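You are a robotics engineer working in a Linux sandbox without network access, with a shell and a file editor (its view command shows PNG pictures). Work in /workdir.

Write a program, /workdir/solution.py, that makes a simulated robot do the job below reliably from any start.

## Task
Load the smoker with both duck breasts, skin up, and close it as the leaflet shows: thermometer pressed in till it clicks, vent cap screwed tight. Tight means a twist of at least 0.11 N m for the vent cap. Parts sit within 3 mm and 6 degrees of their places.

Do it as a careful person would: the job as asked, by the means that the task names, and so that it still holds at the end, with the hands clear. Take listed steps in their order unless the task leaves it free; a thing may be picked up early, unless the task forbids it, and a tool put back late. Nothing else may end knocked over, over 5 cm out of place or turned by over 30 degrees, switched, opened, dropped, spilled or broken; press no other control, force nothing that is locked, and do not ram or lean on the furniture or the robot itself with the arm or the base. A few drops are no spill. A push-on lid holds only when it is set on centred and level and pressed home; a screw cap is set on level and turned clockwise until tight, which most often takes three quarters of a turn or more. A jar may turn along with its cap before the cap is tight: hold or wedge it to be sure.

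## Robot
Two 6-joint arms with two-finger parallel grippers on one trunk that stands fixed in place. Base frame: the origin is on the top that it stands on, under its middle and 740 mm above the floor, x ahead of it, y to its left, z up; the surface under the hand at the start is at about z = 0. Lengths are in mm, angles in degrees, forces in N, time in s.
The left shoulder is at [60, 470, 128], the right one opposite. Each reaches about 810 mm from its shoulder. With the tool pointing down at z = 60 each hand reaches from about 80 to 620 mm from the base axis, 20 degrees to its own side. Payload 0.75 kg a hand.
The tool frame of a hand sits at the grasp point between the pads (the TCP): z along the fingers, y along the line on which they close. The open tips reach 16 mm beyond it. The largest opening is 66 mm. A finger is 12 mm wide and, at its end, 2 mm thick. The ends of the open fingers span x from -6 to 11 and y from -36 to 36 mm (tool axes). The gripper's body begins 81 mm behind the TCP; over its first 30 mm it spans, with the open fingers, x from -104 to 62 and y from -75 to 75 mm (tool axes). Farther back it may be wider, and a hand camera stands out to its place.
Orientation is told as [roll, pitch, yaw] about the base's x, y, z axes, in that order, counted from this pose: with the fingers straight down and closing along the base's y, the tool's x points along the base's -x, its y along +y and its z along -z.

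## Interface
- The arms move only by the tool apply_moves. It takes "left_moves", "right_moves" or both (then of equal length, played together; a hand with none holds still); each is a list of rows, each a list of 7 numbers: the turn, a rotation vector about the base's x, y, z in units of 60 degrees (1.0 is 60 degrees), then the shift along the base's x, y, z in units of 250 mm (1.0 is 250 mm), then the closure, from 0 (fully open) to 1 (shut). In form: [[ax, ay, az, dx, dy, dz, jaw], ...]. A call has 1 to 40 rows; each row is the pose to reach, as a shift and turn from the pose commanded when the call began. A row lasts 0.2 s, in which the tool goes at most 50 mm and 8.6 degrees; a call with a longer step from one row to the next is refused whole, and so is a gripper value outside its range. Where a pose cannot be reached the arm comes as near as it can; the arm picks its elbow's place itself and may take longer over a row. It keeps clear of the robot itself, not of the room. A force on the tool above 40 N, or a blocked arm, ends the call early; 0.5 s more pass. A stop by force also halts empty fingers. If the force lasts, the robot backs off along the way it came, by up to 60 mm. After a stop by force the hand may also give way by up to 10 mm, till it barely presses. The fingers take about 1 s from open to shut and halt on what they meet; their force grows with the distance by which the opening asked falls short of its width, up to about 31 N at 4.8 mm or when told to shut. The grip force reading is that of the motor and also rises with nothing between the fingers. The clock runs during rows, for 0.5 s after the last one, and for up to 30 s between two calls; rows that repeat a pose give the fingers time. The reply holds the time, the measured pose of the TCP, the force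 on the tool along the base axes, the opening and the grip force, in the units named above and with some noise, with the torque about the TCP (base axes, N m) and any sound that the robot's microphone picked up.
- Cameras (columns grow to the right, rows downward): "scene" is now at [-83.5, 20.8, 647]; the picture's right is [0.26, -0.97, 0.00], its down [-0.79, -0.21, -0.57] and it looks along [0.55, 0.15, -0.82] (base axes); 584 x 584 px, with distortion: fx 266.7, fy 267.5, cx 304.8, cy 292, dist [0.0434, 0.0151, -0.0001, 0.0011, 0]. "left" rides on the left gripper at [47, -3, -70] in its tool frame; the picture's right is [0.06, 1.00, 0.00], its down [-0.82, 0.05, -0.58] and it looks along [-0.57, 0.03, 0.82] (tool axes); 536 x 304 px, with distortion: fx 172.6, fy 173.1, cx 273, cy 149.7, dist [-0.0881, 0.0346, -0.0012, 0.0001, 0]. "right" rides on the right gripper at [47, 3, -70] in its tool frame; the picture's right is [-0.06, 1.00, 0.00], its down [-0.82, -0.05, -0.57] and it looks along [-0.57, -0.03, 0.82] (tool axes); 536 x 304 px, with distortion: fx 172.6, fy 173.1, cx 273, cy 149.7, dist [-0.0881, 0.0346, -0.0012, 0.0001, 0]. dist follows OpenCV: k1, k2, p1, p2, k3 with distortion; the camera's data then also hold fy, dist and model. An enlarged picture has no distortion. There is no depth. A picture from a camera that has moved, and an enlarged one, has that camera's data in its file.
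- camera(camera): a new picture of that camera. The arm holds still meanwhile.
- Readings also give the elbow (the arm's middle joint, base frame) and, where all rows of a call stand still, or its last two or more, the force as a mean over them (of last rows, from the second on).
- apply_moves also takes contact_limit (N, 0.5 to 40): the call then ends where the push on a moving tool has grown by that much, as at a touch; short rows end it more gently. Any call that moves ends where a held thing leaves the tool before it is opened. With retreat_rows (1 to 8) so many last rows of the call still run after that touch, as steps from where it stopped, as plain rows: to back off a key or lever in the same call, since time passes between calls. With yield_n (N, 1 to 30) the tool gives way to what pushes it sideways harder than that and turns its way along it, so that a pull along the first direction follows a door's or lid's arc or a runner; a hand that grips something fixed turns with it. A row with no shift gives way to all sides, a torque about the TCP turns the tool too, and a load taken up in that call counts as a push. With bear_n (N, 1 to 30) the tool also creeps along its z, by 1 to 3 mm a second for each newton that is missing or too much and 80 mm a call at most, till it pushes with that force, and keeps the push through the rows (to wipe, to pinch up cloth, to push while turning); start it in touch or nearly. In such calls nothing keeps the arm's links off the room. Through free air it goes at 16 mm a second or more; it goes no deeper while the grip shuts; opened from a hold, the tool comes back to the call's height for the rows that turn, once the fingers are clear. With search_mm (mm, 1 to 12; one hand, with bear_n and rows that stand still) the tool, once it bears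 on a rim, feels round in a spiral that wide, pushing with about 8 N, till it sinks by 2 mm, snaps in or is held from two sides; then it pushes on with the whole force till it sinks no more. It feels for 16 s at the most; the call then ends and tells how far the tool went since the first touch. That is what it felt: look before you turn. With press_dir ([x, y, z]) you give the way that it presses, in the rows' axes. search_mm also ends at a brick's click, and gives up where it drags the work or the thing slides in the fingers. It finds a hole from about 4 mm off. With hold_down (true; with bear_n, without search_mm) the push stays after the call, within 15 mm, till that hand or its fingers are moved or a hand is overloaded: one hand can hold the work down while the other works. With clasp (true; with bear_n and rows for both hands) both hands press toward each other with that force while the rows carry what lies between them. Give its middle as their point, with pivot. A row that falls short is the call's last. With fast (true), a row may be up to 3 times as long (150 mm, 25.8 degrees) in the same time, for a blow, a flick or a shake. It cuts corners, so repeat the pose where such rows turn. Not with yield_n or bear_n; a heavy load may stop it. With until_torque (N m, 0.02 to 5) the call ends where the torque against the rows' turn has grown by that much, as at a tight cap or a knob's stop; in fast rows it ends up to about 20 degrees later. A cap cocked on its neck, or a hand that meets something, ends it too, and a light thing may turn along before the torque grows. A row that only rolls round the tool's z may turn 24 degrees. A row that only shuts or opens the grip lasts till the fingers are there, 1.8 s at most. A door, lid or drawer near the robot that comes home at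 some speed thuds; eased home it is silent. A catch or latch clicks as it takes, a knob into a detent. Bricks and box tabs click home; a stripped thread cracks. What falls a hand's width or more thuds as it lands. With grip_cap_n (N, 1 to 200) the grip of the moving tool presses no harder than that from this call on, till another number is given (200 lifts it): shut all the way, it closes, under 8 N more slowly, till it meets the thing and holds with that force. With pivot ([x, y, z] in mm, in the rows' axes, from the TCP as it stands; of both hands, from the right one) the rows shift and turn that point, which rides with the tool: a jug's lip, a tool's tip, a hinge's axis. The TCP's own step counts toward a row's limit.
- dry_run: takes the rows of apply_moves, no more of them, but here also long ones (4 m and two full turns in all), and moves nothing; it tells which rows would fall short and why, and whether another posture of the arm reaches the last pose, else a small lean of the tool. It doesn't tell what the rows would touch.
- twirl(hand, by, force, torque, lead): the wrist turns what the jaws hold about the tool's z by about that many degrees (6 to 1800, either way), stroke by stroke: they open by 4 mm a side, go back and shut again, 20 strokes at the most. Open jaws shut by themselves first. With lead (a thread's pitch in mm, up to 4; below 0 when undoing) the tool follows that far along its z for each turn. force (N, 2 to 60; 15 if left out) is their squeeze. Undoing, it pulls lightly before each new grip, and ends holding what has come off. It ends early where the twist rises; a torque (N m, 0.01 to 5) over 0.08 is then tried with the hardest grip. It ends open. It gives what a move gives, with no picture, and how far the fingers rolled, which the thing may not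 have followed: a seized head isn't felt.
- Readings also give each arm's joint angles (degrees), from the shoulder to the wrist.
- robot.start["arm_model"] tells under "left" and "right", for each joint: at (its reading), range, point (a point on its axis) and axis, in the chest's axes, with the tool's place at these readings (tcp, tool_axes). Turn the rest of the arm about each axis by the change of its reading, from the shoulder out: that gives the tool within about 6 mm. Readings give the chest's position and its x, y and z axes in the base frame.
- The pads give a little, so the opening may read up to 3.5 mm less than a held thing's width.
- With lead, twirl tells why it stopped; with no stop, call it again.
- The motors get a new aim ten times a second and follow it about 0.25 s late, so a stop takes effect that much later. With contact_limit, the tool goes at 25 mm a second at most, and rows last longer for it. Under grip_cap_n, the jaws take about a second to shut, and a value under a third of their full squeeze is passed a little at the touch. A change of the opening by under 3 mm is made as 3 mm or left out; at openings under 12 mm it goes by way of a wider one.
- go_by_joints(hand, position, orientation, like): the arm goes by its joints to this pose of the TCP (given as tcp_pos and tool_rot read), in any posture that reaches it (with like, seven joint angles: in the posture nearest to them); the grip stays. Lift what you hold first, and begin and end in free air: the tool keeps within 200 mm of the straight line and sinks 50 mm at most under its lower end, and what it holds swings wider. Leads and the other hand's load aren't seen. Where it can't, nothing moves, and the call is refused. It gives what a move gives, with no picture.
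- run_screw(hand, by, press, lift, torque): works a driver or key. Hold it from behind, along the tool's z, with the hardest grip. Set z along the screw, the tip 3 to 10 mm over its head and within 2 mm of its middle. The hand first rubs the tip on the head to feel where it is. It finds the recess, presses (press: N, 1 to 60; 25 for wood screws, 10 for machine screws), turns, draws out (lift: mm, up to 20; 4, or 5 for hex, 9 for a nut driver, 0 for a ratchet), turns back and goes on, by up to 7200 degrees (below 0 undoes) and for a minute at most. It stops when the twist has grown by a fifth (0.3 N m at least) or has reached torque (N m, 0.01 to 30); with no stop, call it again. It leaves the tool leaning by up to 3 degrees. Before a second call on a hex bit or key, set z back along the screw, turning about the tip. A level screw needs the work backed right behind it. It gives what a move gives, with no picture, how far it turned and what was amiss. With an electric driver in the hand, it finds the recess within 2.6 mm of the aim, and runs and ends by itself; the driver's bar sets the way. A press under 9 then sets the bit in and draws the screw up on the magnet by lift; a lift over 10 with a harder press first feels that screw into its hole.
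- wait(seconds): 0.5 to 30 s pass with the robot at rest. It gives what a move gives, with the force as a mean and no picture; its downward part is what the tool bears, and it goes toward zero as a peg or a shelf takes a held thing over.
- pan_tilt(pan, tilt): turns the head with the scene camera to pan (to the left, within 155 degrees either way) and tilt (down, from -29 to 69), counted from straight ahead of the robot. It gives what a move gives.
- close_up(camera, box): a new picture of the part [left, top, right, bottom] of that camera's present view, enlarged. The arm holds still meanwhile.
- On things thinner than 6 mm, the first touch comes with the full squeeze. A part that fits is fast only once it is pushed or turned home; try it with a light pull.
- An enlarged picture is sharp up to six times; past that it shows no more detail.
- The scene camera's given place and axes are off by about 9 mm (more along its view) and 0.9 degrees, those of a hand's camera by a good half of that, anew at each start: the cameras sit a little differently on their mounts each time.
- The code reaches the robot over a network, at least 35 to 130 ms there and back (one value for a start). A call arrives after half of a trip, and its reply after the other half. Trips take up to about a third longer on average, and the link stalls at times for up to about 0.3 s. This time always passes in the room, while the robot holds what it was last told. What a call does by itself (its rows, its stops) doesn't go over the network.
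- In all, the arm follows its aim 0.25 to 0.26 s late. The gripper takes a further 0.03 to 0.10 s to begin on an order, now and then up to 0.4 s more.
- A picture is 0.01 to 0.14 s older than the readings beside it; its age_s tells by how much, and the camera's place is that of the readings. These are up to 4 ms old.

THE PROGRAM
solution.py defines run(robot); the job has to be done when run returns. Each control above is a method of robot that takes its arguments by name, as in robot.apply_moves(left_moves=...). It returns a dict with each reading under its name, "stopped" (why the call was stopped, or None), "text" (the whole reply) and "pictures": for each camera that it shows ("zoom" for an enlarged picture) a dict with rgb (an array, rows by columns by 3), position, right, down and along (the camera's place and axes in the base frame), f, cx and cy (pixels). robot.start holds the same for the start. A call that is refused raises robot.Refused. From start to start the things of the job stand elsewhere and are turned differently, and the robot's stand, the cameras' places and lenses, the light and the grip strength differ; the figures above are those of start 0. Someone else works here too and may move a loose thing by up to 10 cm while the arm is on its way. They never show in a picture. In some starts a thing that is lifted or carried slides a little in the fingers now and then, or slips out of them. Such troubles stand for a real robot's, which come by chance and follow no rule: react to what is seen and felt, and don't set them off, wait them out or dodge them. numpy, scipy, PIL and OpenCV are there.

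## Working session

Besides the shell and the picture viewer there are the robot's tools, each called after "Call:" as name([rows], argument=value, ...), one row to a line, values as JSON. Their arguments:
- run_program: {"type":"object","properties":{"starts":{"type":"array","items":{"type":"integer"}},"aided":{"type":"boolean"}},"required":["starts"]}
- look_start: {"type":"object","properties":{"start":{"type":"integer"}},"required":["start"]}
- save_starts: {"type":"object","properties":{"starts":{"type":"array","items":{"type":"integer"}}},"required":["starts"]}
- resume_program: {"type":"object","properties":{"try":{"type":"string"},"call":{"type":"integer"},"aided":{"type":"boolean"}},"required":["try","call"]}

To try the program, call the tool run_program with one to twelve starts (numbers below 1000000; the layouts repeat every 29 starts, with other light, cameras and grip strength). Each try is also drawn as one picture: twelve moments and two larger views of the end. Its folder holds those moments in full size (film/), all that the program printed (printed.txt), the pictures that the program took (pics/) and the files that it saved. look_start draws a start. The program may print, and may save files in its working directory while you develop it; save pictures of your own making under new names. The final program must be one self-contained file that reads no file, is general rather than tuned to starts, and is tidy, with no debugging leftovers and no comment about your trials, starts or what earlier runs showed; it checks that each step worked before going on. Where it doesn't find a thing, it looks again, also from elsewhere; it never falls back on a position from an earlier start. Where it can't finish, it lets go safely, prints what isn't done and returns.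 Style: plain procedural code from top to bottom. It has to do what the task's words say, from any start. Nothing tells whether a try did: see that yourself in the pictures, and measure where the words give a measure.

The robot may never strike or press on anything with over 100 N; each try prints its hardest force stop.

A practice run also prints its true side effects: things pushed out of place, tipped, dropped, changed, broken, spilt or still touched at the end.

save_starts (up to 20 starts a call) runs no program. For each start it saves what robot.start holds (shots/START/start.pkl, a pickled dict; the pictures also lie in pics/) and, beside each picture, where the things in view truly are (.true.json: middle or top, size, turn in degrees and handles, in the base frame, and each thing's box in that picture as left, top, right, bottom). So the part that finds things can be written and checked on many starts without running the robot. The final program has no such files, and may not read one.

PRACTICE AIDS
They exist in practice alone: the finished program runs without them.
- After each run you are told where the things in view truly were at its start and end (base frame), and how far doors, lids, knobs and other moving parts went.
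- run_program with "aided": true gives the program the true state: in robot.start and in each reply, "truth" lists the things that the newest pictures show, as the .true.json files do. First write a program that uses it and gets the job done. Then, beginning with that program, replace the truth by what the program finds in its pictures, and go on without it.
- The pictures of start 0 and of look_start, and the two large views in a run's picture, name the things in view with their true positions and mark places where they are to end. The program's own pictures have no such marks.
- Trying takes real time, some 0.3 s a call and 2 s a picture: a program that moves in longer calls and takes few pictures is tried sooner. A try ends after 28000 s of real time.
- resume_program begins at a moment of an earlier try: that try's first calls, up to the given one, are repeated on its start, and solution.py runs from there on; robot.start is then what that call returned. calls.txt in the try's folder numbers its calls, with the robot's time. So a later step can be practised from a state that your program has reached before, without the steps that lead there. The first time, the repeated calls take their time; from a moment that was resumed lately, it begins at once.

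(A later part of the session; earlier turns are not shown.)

```bash
cd /workdir; sed -n 1,520p solution.py
```

```text
"""Loads the stovetop smoker and closes it in the order that its leaflet shows.

Parts are found by fitting their edges to the pictures. One Kalman filter holds the parts' poses
together with the errors of the arms and cameras, so every picture also calibrates the robot.
Lengths are in mm, angles in degrees, poses are 4 x 4 matrices.
"""
import itertools

import cv2
import numpy as np

HANDS = ('left', 'right')
PARTS = ('pan', 'cup', 'puck', 'tray', 'rack', 'duck1', 'duck2', 'lid', 'thermometer', 'cap')
state = {}
inv, norm = np.linalg.inv, np.linalg.norm


# ---------------------------------------------------------------- poses

def turn(x=0.0, y=0.0, z=0.0):
    T = np.eye(4)
    T[:3, :3] = cv2.Rodrigues(np.radians([x, y, z]))[0]
    return T


def shift(x=0.0, y=0.0, z=0.0):
    T = np.eye(4)
    T[:3, 3] = x, y, z
    return T


def twist(d):
    return shift(*d[:3]) @ turn(*d[3:])


def untwist(T):
    return np.r_[T[:3, 3], np.degrees(cv2.Rodrigues(T[:3, :3])[0].ravel())]


def apart(A, B):
    """The distance and the angle between two poses."""
    d = untwist(inv(A) @ B)
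    return norm(d[:3]), norm(d[3:])


def carry(T, points):
    return points @ T[:3, :3].T + T[:3, 3]


def unit(v):
    return v / (norm(v, axis=-1, keepdims=True) + 1e-9)


def tilt_of(T):
    return np.degrees(np.arccos(np.clip(T[2, 2], -1, 1)))


def yaw_of(T):
    return np.degrees(np.arctan2(T[1, 0] - T[0, 1], T[0, 0] + T[1, 1]))


DOWN = np.diag([-1.0, 1.0, -1.0, 1.0])


# ---------------------------------------------------------------- arms

SHOULDER = {'left': np.array([60.0, 470.0, 128.0]), 'right': np.array([60.0, -470.0, 128.0])}
WAITING = {hand: shift(260, SHOULDER[hand][1], 290) @ DOWN for hand in HANDS}
UPPER_ARM, FOREARM, HAND, ELBOW_BEND = 305.9, 300.0, 199.8, 11.3


def links(hand, q):
    """Poses of the elbow, the wrist and the tool."""
    elbow = shift(*SHOULDER[hand]) @ turn(z=q[0]) @ turn(y=q[1] + ELBOW_BEND) @ shift(z=UPPER_ARM)
    wrist = elbow @ turn(y=q[2] - ELBOW_BEND) @ shift(z=FOREARM) @ turn(z=q[3])
    return elbow, wrist, wrist @ turn(y=q[4]) @ turn(z=q[5]) @ shift(z=HAND)


def wrist_of(hand, T):
    """The place of the wrist, counted from the shoulder."""
    return T[:3, 3] - HAND * T[:3, 2] - SHOULDER[hand]


def joints(hand, T):
    w = wrist_of(hand, T)
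    span = np.clip(norm(w), 50, UPPER_ARM + FOREARM - 0.01)
    base = np.degrees(np.arctan2(w[1], w[0]))
    upper = np.degrees(np.arctan2(np.hypot(w[0], w[1]), w[2])
                       - np.arccos((UPPER_ARM ** 2 + span ** 2 - FOREARM ** 2) / (2 * UPPER_ARM * span)))
    bend = 180 - np.degrees(np.arccos((UPPER_ARM ** 2 + FOREARM ** 2 - span ** 2) / (2 * UPPER_ARM * FOREARM)))
    M = (turn(z=base) @ turn(y=upper + bend)).T @ T
    wrist = np.degrees([np.arctan2(M[1, 2], M[0, 2]), np.arccos(np.clip(M[2, 2], -1, 1)), np.arctan2(M[2, 1], -M[2, 0])])
    return np.r_[base, upper - ELBOW_BEND, bend + ELBOW_BEND, wrist]


def read_pose(reply, hand):
    roll, pitch, yaw = reply[hand + '_tool_rot']
    return shift(*reply[hand + '_tcp_pos']) @ turn(z=yaw) @ turn(y=pitch) @ turn(x=roll) @ DOWN


# ---------------------------------------------------------------- shapes
# A part's frame lies in the middle of its foot. A solid is (round, x, y, a, b, bottom, top, wall).
# An edge sample is a point, its direction and a radius: with a radius it is a rod's outline.

def block(a, b, bottom, top, wall=0.0, x=0.0, y=0.0):
    return False, x, y, a, b, bottom, top, wall


def drum(r, bottom, top, wall=0.0, x=0.0, b=None):
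    return True, x, 0.0, r, b or r, bottom, top, wall


def line(a, b, count, radius=0.0):
    a, b = np.array(a, float), np.array(b, float)
    t = (np.arange(count)[:, None] + 0.5) / count
    return np.c_[a + t * (b - a), np.tile(unit(b - a), (count, 1)), np.full(count, radius)]


def rod(a, b, count, radius):
    return np.vstack([line(a, b, count, radius), line(b, a, count, radius)])


def oval(a, z, count=36, x=0.0, b=None, power=2.0, radius=0.0):
    b = b or a
    t = np.linspace(0, 2 * np.pi, 721)
    curve = np.c_[np.cos(t), np.sin(t)]
    curve = curve / (abs(curve) ** power).sum(1, keepdims=True) ** (1 / power) * [a, b]
    length = np.r_[0, np.cumsum(norm(np.diff(curve, axis=0), axis=1))]
    i = np.searchsorted(length, (np.arange(count) + 0.5) / count * length[-1])
    return np.c_[curve[i] + [x, 0], np.full(count, z), unit(curve[i + 1] - curve[i - 1]), np.zeros(count), np.full(count, radius)]


def frame(a, b, z, radius=0.0, corner=10.0):
    sides = [line((s * (corner - a), -s * b, z), (s * (a - corner), -s * b, z), 18, radius) for s in (1, -1)]
    ends = [line((s * a, s * (corner - b), z), (s * a, s * (b - corner), z), 14, radius) for s in (1, -1)]
    return np.vstack(sides + ends)


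def bead(a, b, top, radius):
    return np.vstack([frame(a - radius, b - radius, top - radius, s * radius) for s in (1, -1)])


def bends(a, b, z, corner, radius):
    arcs = np.vstack([oval(corner, z, 12, radius=s * radius) for s in (1, -1)])
    arcs[:, :2] += np.sign(arcs[:, :2]) * [a - corner, b - corner]
    return arcs


def upright(r, bottom, top, count=4, x=0.0, y=0.0):
    return rod((x, y, bottom), (x, y, top), count, r)


VENT, GROMMET = -88.3, 98.5
ROUND = ('cup', 'puck', 'cap', 'thermometer')
SOLIDS = {
    'pan': [block(119.8, 82.3, 0, 92.8, 2.4), block(118, 80, 0, 4), drum(33, 4, 9, 4.2),
            *[block(8.4, 79, 4, 30.2, x=s * 108.8) for s in (1, -1)],
            *[block(10.8, 33.7, 74.4, 79.5, x=s * 130.8) for s in (1, -1)]],
    'cup': [drum(28, 0, 15.5, 3.2), drum(26, 0, 5)],
    'puck': [drum(23.4, 0, 19)],
    'tray': [block(112.8, 75.1, 0, 11.5, 2.2), block(112, 74, 0, 3), drum(8.8, 3, 20)],
    'rack': [block(5, 22, 46, 56)],
    'duck': [drum(27, 4, 13.5, b=60.3), drum(22, 0, 19, b=53), drum(14, 19, 26, b=40)],
    'lid': [block(120, 82.5, 7, 10.7), block(116, 78.5, 0, 7), drum(18.3, 21.5, 36), drum(9, 10, 22), drum(10.5, 10, 25, 3.7, VENT),
            drum(10, 10, 16, 7, GROMMET)],
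    'cap': [drum(15.8, 0, 16.7)],
    'thermometer': [drum(22, 39, 49.7), drum(9, 33, 39), drum(2.4, 2, 33)],
    'holder': [drum(13, 0, 34)],
}
EDGES = {
    'pan': [bead(120, 82.5, 94, 1.3), bends(118.7, 81.2, 92.7, 6.8, 1.3), frame(120, 82.5, 0), frame(100.4, 79.6, 4),
            oval(28.8, 4), oval(28.8, 8), oval(33, 4), oval(33, 10.5),
            *[line((s * x, -60, 30.2), (s * x, 60, 30.2), 14) for s in (1, -1) for x in (100.2, 116.7)],
            *[rod((s * 140.3, -30, 76.9), (s * 140.3, 30, 76.9), 8, 2.3) for s in (1, -1)],
            *[rod((s * 124, y, 76.9), (s * 139, y, 76.9), 6, 2.3) for s in (1, -1) for y in (32.4, -32.4)]],
    'cup': [oval(28, 15.7), oval(24.5, 14.9), oval(24.5, 5), oval(28, 0), upright(28, 1, 15)],
    'puck': [oval(23.4, 19), oval(23.4, 0), upright(23.4, 1, 18)],
    'tray': [bead(113, 75.3, 12.8, 1.3), frame(109.7, 72, 3.5), frame(112.6, 74.9, 0),
             oval(7.8, 20, 20, radius=1), oval(8.8, 3, 20), upright(8.8, 4, 19)],
    'rack': [bead(101.4, 65.6, 25.3, 2), rod((0, -20, 51.3), (0, 20, 51.3), 12, 5.7),
             *[rod((x, -55, 23.3), (x, 55, 23.3), 4, 1.3) for x in (np.arange(10) - 4.5) * 18.2],
             *[upright(2, 2, 19, 3, x, y) for x in (-99, 99) for y in (-55, 55)]],
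    'duck': [oval(27.3, 13.5, 72, b=60.6, power=2.4), oval(27.3, 5.3, 40, b=60.6, power=2.4)],
    'lid': [frame(120, 82.5, 10.7), frame(120, 82.5, 7), oval(16.5, 35.3, 28, radius=2), oval(18.5, 21.8, 28), upright(18.5, 23, 34),
            oval(10.6, 25, 16, VENT), oval(6.7, 25.3, 16, VENT), oval(10.6, 10.7, 16, VENT),
            oval(10.1, 17, 16, GROMMET), oval(2.7, 16, 10, GROMMET), oval(10, 10.7, 16, GROMMET)],
    'cap': [oval(15.8, 16.7), oval(15.8, 0), upright(15.8, 1, 15)],
    'thermometer': [oval(22, 49.7), oval(22, 39), oval(19.8, 50), upright(22, 40, 49, 3), oval(9, 33, 16), upright(2.45, 6, 31, 10)],
    'holder': [oval(13, 34, 24), oval(13, 0, 24), upright(13, 2, 32, 8)],
}
EDGES = {kind: np.vstack(pieces) for kind, pieces in EDGES.items()}


def kind_of(name):
    return name.rstrip('12')


def middle_of(kind):
    return np.array([0, 0, (EDGES[kind][:, 2].min() + EDGES[kind][:, 2].max()) / 2])


def size_of(kind):
    return norm(EDGES[kind][:, :3] - middle_of(kind), axis=1).max()


def finger_edges(width):
    pairs = (((7, 0, 16.3), (-1.3, 0, 16), 6), ((7.3, 1.6, 16.3), (12.9, 13.4, -10.9), 14), ((-2.4, 0, 15.9), (-17.2, 4.1, -24.9), 14))
    return np.vstack([line(*[(x, s * (width / 2 + y), z) for x, y, z in (a, b)], count) for s in (1, -1) for a, b, count in pairs])


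FINGER = np.array([(8.1, 0, 16.3), (-2.4, 0, 16), (7.3, 1.6, 16.3), (-2.4, 1.6, 16), (12.9, 13.4, -11), (-11, 13.4, -11),
                   (20, 22, -50), (-26, 22, -50), (20, 6, -50), (-26, 6.6, -50), (18, 24, -64), (18, 6, -64)])
CARRIAGE = np.array([(30, 12, -45), (30, 60, -45), (0, 25, -55), (0, 60, -55)])


def fingers(width, shape=FINGER):
    return [(shape + [0, width / 2, 0]) * [1, s, 1] for s in (1, -1)]


GRIPPER = [block(30, 75, -112, -81), block(26, 23, -140, -81, x=-80), block(10, 10, -92, -66, x=53), block(36, 32, -200, -112)]
BALL = unit(np.array([p for p in itertools.product((-1.0, 0.0, 1.0), repeat=3) if any(p)]))


def corners(solid):
    _, x, y, a, b, bottom, top, _ = solid
    return np.array(list(itertools.product((x - a, x + a), (y - b, y + b), (bottom, top))))


def grown(solids, by):
    return [(is_round, x, y, a + by, b + by, bottom - by, top + by, wall and wall + 2 * by)
            for is_round, x, y, a, b, bottom, top, wall in solids]


def distance(solids, points):
    """How far points are from the solids; below zero inside them."""
    least = np.full(len(points), np.inf)
    for is_round, x, y, a, b, bottom, top, wall in solids:
        flat = abs(points[:, :2] - [x, y])
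        side = (norm(flat / [a, b], axis=1) - 1) * min(a, b) if is_round else (flat - [a, b]).max(1)
        side = np.maximum(side, -side - wall) if wall else side
        least = np.minimum(least, np.maximum(side, np.maximum(bottom - points[:, 2], points[:, 2] - top)))
    return least


def passage(is_round, a, b, start, ray):
    """Where rays enter and leave an upright prism of endless height, as fractions of their length."""
    o, d = start[:2] / [a, b], ray[:, :2] / [a, b]
    if is_round:
        square = (d * d).sum(1) + 1e-12
        middle = -(d @ o) / square
        half = np.sqrt(np.maximum(middle ** 2 - (o @ o - 1) / square, 0))
        return middle - half, middle + half
    near, far = (-np.sign(d + 1e-12) - o) / (d + 1e-12), (np.sign(d + 1e-12) - o) / (d + 1e-12)
    return near.max(1), far.min(1)


def hidden(solids, eye, points):
    """Which points the solids hide from the eye."""
    ray = points - eye
    depth = np.zeros(len(points))
    for is_round, x, y, a, b, bottom, top, wall in solids:
        start = eye - [x, y, 0]
        levels = (np.array([[bottom + 0.3], [top - 0.3]]) - eye[2]) / (ray[:, 2] + 1e-9)
        low, high = np.maximum(levels.min(0), 0), np.minimum(levels.max(0), 1)
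        for sign, inset in ((1, 0.3), (-1, wall - 0.3))[:2 if wall else 1]:
            enter, leave = passage(is_round, a - inset, b - inset, start, ray)
            depth += sign * np.maximum(np.minimum(leave, high) - np.maximum(enter, low), 0)
    return depth * norm(ray, axis=1) > 0.6


def outline(edges, eye):
    """The points and directions of edge samples as seen from the eye."""
    points, along, radius = edges[:, :3], edges[:, 3:6], edges[:, 6:]
    back = eye - points
    back = back - along * (back * along).sum(1, keepdims=True)
    lean = np.clip(abs(radius) / norm(back, axis=1, keepdims=True), 0, 1)
    return points + radius * np.sqrt(1 - lean ** 2) * unit(np.cross(along, back)) + abs(radius) * lean * unit(back), along


# ---------------------------------------------------------------- belief
# An arm's errors are its joints' offsets, their play, their sag under its own weight, their sag under
# a load and its base's place.

PLAY = np.array([0.25, 0.15, 0.2, 0.25, 0.25, 0.15])
PLAY_TRAVEL = np.array([1.5, 8.0, 8.0, 1.5, 2.0, 2.0])
SPREAD = {**{hand: np.r_[0.9, 0.9, 0.9, 2.2, 2.2, 2.2, PLAY, 0.5, 0.5, 0.4, 0.4, 0.0, 1.5, 1.5, 1.0] for hand in HANDS},
          **{hand + ' camera': np.r_[4.5, 4.5, 4.5, 0.4, 0.4, 0.4] for hand in HANDS},
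          'scene camera': np.r_[5.0, 5.0, 10.0, 0.7, 0.7, 0.7],
          **{name: np.ones(6) for name in PARTS}}
ENDS = np.cumsum([len(spread) for spread in SPREAD.values()])
SLOT = {name: np.arange(end - len(spread), end) for (name, spread), end in zip(SPREAD.items(), ENDS)}
FIT_NOISE = np.array([0.25, 0.25, 0.3, 0.15, 0.15, 0.1])


def camera_pose(picture):
    T = shift(*picture['position'])
    u, _, v = np.linalg.svd(np.array([picture['right'], picture['down'], picture['along']]).T)
    T[:3, :3] = u @ v
    return T


def begin(robot):
    """Set up the state, in which no part is known yet."""
    start = robot.start
    state.clear()
    state.update(robot=robot, reply=start, lens=start['pictures'], head=camera_pose(start['pictures']['scene']),
                 errors=np.zeros(ENDS[-1]), cover=np.diag(np.concatenate(list(SPREAD.values())) ** 2),
                 poses={}, parent={}, fitted=set(), fallen=set(), fixtures={}, heard=[], failures=[], tried=[], touched=[],
                 setbacks=0, misses=0, before=None, aim=np.zeros(2), random=np.random.default_rng(0),
                 drive={hand: dict(jaw=0.0, weight=0.0, emptied=False, rub=np.ones(6)) for hand in HANDS},
                 q={hand: joints(hand, read_pose(start, hand)) for hand in HANDS},
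                 mount={hand: inv(read_pose(start, hand)) @ camera_pose(start['pictures'][hand]) for hand in HANDS})


def joint_errors(hand, q, errors):
    """By how much the true joint angles differ from the readings q."""
    e = errors[SLOT[hand]]
    elbow, wrist, tool = links(hand, q)
    outward = np.array([np.cos(np.radians(q[0])), np.sin(np.radians(q[0])), 0])
    weight = np.cross(tool[:3, 2], [0, 0, -1])
    wrist_levers = [weight @ wrist[:3, 2], weight @ wrist[:3, 1]]
    reaches = [(a[:3, 3] - b) @ outward / 300 for a, b in ((wrist, SHOULDER[hand]), (tool, SHOULDER[hand]), (tool, elbow[:3, 3]))]
    sag = e[12:16] * [reaches[0] - 1.3, reaches[2] - 1, *wrist_levers] + e[16] * np.r_[reaches[1:], 2 * np.array(wrist_levers)]
    return e[:6] + e[6:12] + np.r_[0, sag, 0]


def where(name, errors=None):
    """The believed true pose of a hand, a camera or a part."""
    errors = state['errors'] if errors is None else errors
    e = errors[SLOT[name]]
    if name in HANDS:
        q = state['q'][name]
        return shift(*e[17:]) @ links(name, q + joint_errors(name, q, errors))[2]
    if name == 'scene camera':
        return state['head'] @ twist(e)
    if name.endswith('camera'):
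        hand = name.split()[0]
        return where(hand, errors) @ state['mount'][hand] @ twist(e)
    own = state['poses'][name] @ twist(e)
    return where(state['parent'][name], errors) @ own if state['parent'][name] else own


def centre(name):
    return carry(where(name), middle_of(kind_of(name)))


def holder(name):
    return state['parent'].get(name) if state['parent'].get(name) in HANDS else None


def load_of(hand):
    return [name for name in state['poses'] if holder(name) == hand]


def lineage(name):
    """A thing and all that carries it."""
    parent = name.split()[0] if name.endswith('camera') else state['parent'].get(name)
    return {name} | (lineage(parent) if parent in SLOT else set())


def forget(slots):
    state['errors'][slots] = state['cover'][slots] = state['cover'][:, slots] = 0


def loosen(name, spread):
    """Trust a part's pose less: along its carrier's axes, and about the fingertips if it is held."""
    own = state['poses'][name]
    pivot = shift(z=8) if holder(name) else shift(*own[:3, 3])
    root = np.array([untwist(inv(own) @ pivot @ twist(d) @ inv(pivot) @ own) for d in np.diag(spread) / 100]).T * 100
    state['cover'][np.ix_(SLOT[name], SLOT[name])] += root @ root.T


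def set_part(name, T, spread, parent=None):
    """Believe anew that a part is at T: in a hand, on another part or loose."""
    if holder(name):
        expect_load(holder(name), 0.0)
    state['poses'][name] = inv(where(parent)) @ T if parent else T
    state['parent'][name] = parent
    forget(SLOT[name])
    loosen(name, spread)


def lose(name):
    """Know no more where a loose part is."""
    state['poses'].pop(name, None)
    state['parent'].pop(name, None)


def expect_load(hand, weight):
    """Believe that an arm sags under this weight (N)."""
    slot = SLOT[hand][16]
    forget(slot)
    state['errors'][slot], state['cover'][slot, slot], state['drive'][hand]['weight'] = 0.04 * weight, (0.024 * weight) ** 2, weight


def note_joints(hand, q):
    """Take in new readings. A joint's play is forgotten as it moves."""
    keep = np.exp(-abs(q - state['q'][hand]) / PLAY_TRAVEL)
    i = SLOT[hand][6:12]
    state['q'][hand] = q
    state['errors'][i] *= keep
    state['cover'][i] *= keep[:, None]
    state['cover'][:, i] *= keep
    state['cover'][i, i] += (1 - keep ** 2) * PLAY ** 2


def relation(viewer, name):
    """The pose of one thing in the frame of another, and its derivative by the errors."""
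    T = inv(where(viewer)) @ where(name)
    slope = np.zeros((6, ENDS[-1]))
    for key in lineage(viewer) ^ lineage(name):
        for i in SLOT[key]:
            errors = state['errors'].copy()
            errors[i] += 0.1
            slope[:, i] = untwist(inv(T) @ inv(where(viewer, errors)) @ where(name, errors)) / 0.1
    return T, slope


def learn(slope, root, change, precision):
    """Take in a fit, which is told in units of its prior's spread (root)."""
    gain = state['cover'] @ slope.T @ inv(root).T
    state['errors'] += gain @ change
    state['cover'] -= gain @ (np.eye(6) - inv(precision)) @ gain.T
    for name in state['poses']:
        state['poses'][name] = state['poses'][name] @ twist(state['errors'][SLOT[name]])
        state['errors'][SLOT[name]] = 0


def assume_level(name, carrier, z):
    """Believe that a part rests level at this height on its carrier."""
    T, slope = relation(carrier, name)
    root = np.linalg.cholesky(slope @ state['cover'] @ slope.T + np.eye(6) * 1e-3)
    spread = np.array([1e3, 1e3, 0.4, 0.25, 0.25, 1e3])
    miss = untwist(inv(T) @ shift(*T[:2, 3], z) @ turn(z=yaw_of(T))) / spread
    weight = root / spread[:, None]
    precision = np.eye(6) + weight.T @ weight
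    learn(slope, root, np.linalg.solve(precision, weight.T @ miss), precision)


# ---------------------------------------------------------------- fitting edges to pictures

FAR = 1e4


def project(picture, points):
    return points[..., :2] / np.maximum(points[..., 2:], 1) * picture['f'] + [picture['cx'], picture['cy']]


def gradients(picture):
    if 'gradients' not in picture:
        image = cv2.GaussianBlur(np.log(picture['rgb'].astype(np.float32) + 20), (0, 0), 0.9)
        picture['gradients'] = cv2.Sobel(image, -1, 1, 0, scale=1 / 8), cv2.Sobel(image, -1, 0, 1, scale=1 / 8)
    return picture['gradients']


def robot_mask(picture, camera, covers=()):
    """For each pixel, from which depth on the robot or these clouds of points fill it."""
    mask, lumps = np.full(picture['rgb'].shape[:2], FAR, np.float32), list(covers)
    view = inv(where(camera + ' camera'))
    for hand in HANDS:
        tool = where(hand)
        width = state['reply'][hand + '_width']
        lumps += [carry(tool, finger) for finger in fingers(width) + fingers(width, CARRIAGE)]
        if hand != camera:
            elbow, wrist, _ = links(hand, state['q'][hand])
            bones = SHOULDER[hand] * [1, 1, 0], SHOULDER[hand], elbow[:3, 3], wrist[:3, 3], carry(tool, np.array([0, 0, -130]))
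            lumps += [carry(tool, corners(solid)) for solid in GRIPPER]
            lumps += [np.vstack([a + BALL * r, b + BALL * r]) for a, b, r in zip(bones, bones[1:], (70, 45, 48, 48))]
    for points in sorted((carry(view, lump) for lump in lumps), key=lambda points: -points[:, 2].min()):
        ahead = points[points[:, 2] > 5]
        if len(ahead) > 2:
            cv2.fillConvexPoly(mask, cv2.convexHull(np.clip(project(picture, ahead), -2e4, 2e4).astype(np.int32)), points[:, 2].min())
    return cv2.erode(mask, np.ones((7, 7), np.uint8))


def towel_in(image, cell):
    """Where an image of log colours, with pixels of about this size, shows the striped blue towel."""
    towel = (shade(image, 'blue') > 0.5).astype(np.uint8)
    for operation, size in ((cv2.MORPH_OPEN, 6), (cv2.MORPH_CLOSE, 18)):
        towel = cv2.morphologyEx(towel, operation, np.ones((int(size / cell) | 1,) * 2, np.uint8))
    return towel > 0


def add_mask(picture, camera):
    """Mark what the robot and the towel hide in a picture."""
    if 'mask' not in picture:
        picture['mask'] = robot_mask(picture, camera) * ~towel_in(np.log(cv2.blur(picture['rgb'], (5, 5)) + np.float32(20)), 0.7)


def edge_candidates(picture, pixels, normals, reach):
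    """The strongest edges across each sample: their offsets in pixels and their weights."""
    steps = np.arange(-reach - 1, reach + 2)
    tangents = normals[:, ::-1] * [1, -1]
    gx = gy = 0
    for side in (-2, 0, 2):
        grid = ((pixels + side * tangents)[:, None] + steps[:, None] * normals[:, None]).astype(np.float32)
        gx, gy = (g + cv2.remap(image, grid, None, cv2.INTER_LINEAR) / 3 for g, image in zip((gx, gy), gradients(picture)))
    across, along = (norm(gx * v[:, :1, None] + gy * v[:, 1:, None], axis=2) / 1.73 for v in (normals, tangents))
    a, b, c = across[:, :-2], across[:, 1:-1], across[:, 2:]
    strength = np.where((b > a) & (b >= c), np.maximum(b - 2 * along[:, 1:-1], 0), 0)
    offsets = steps[1:-1] + np.clip(0.5 * (a - c) / np.minimum(a - 2 * b + c, -1e-9), -0.5, 0.5)
    best = np.argsort(-strength, 1)[:, :8]
    strength = np.take_along_axis(strength, best, 1)
    return np.take_along_axis(offsets, best, 1), strength ** 2 / (strength ** 2 + 0.015 ** 2)


def guesses(slopes, offsets, weights, blur, start, count=600):
    """Likely pose changes, each grown from a few edges drawn at random."""
    random, rows = state['random'], np.arange(count)
    mean, cover = np.tile(-start, (count, 1)), np.tile(np.eye(6), (count, 1, 1))
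    odds = weights.max(1) + 1e-6
    for _ in range(10):
        i = random.choice(len(slopes), count, p=odds / odds.sum())
        gain = np.einsum('hab,hb->ha', cover, slopes[i])
        variance = (gain * slopes[i]).sum(1) + blur ** 2
        miss = offsets[i] - (slopes[i] * mean).sum(1, keepdims=True)
        merit = np.log(weights[i] + 1e-9) - 0.5 * miss ** 2 / variance[:, None] + random.gumbel(size=miss.shape)
        k = merit.argmax(1)
        trust = (merit[rows, k] > -3.5) / variance
        mean += gain * (miss[rows, k] * trust)[:, None]
```

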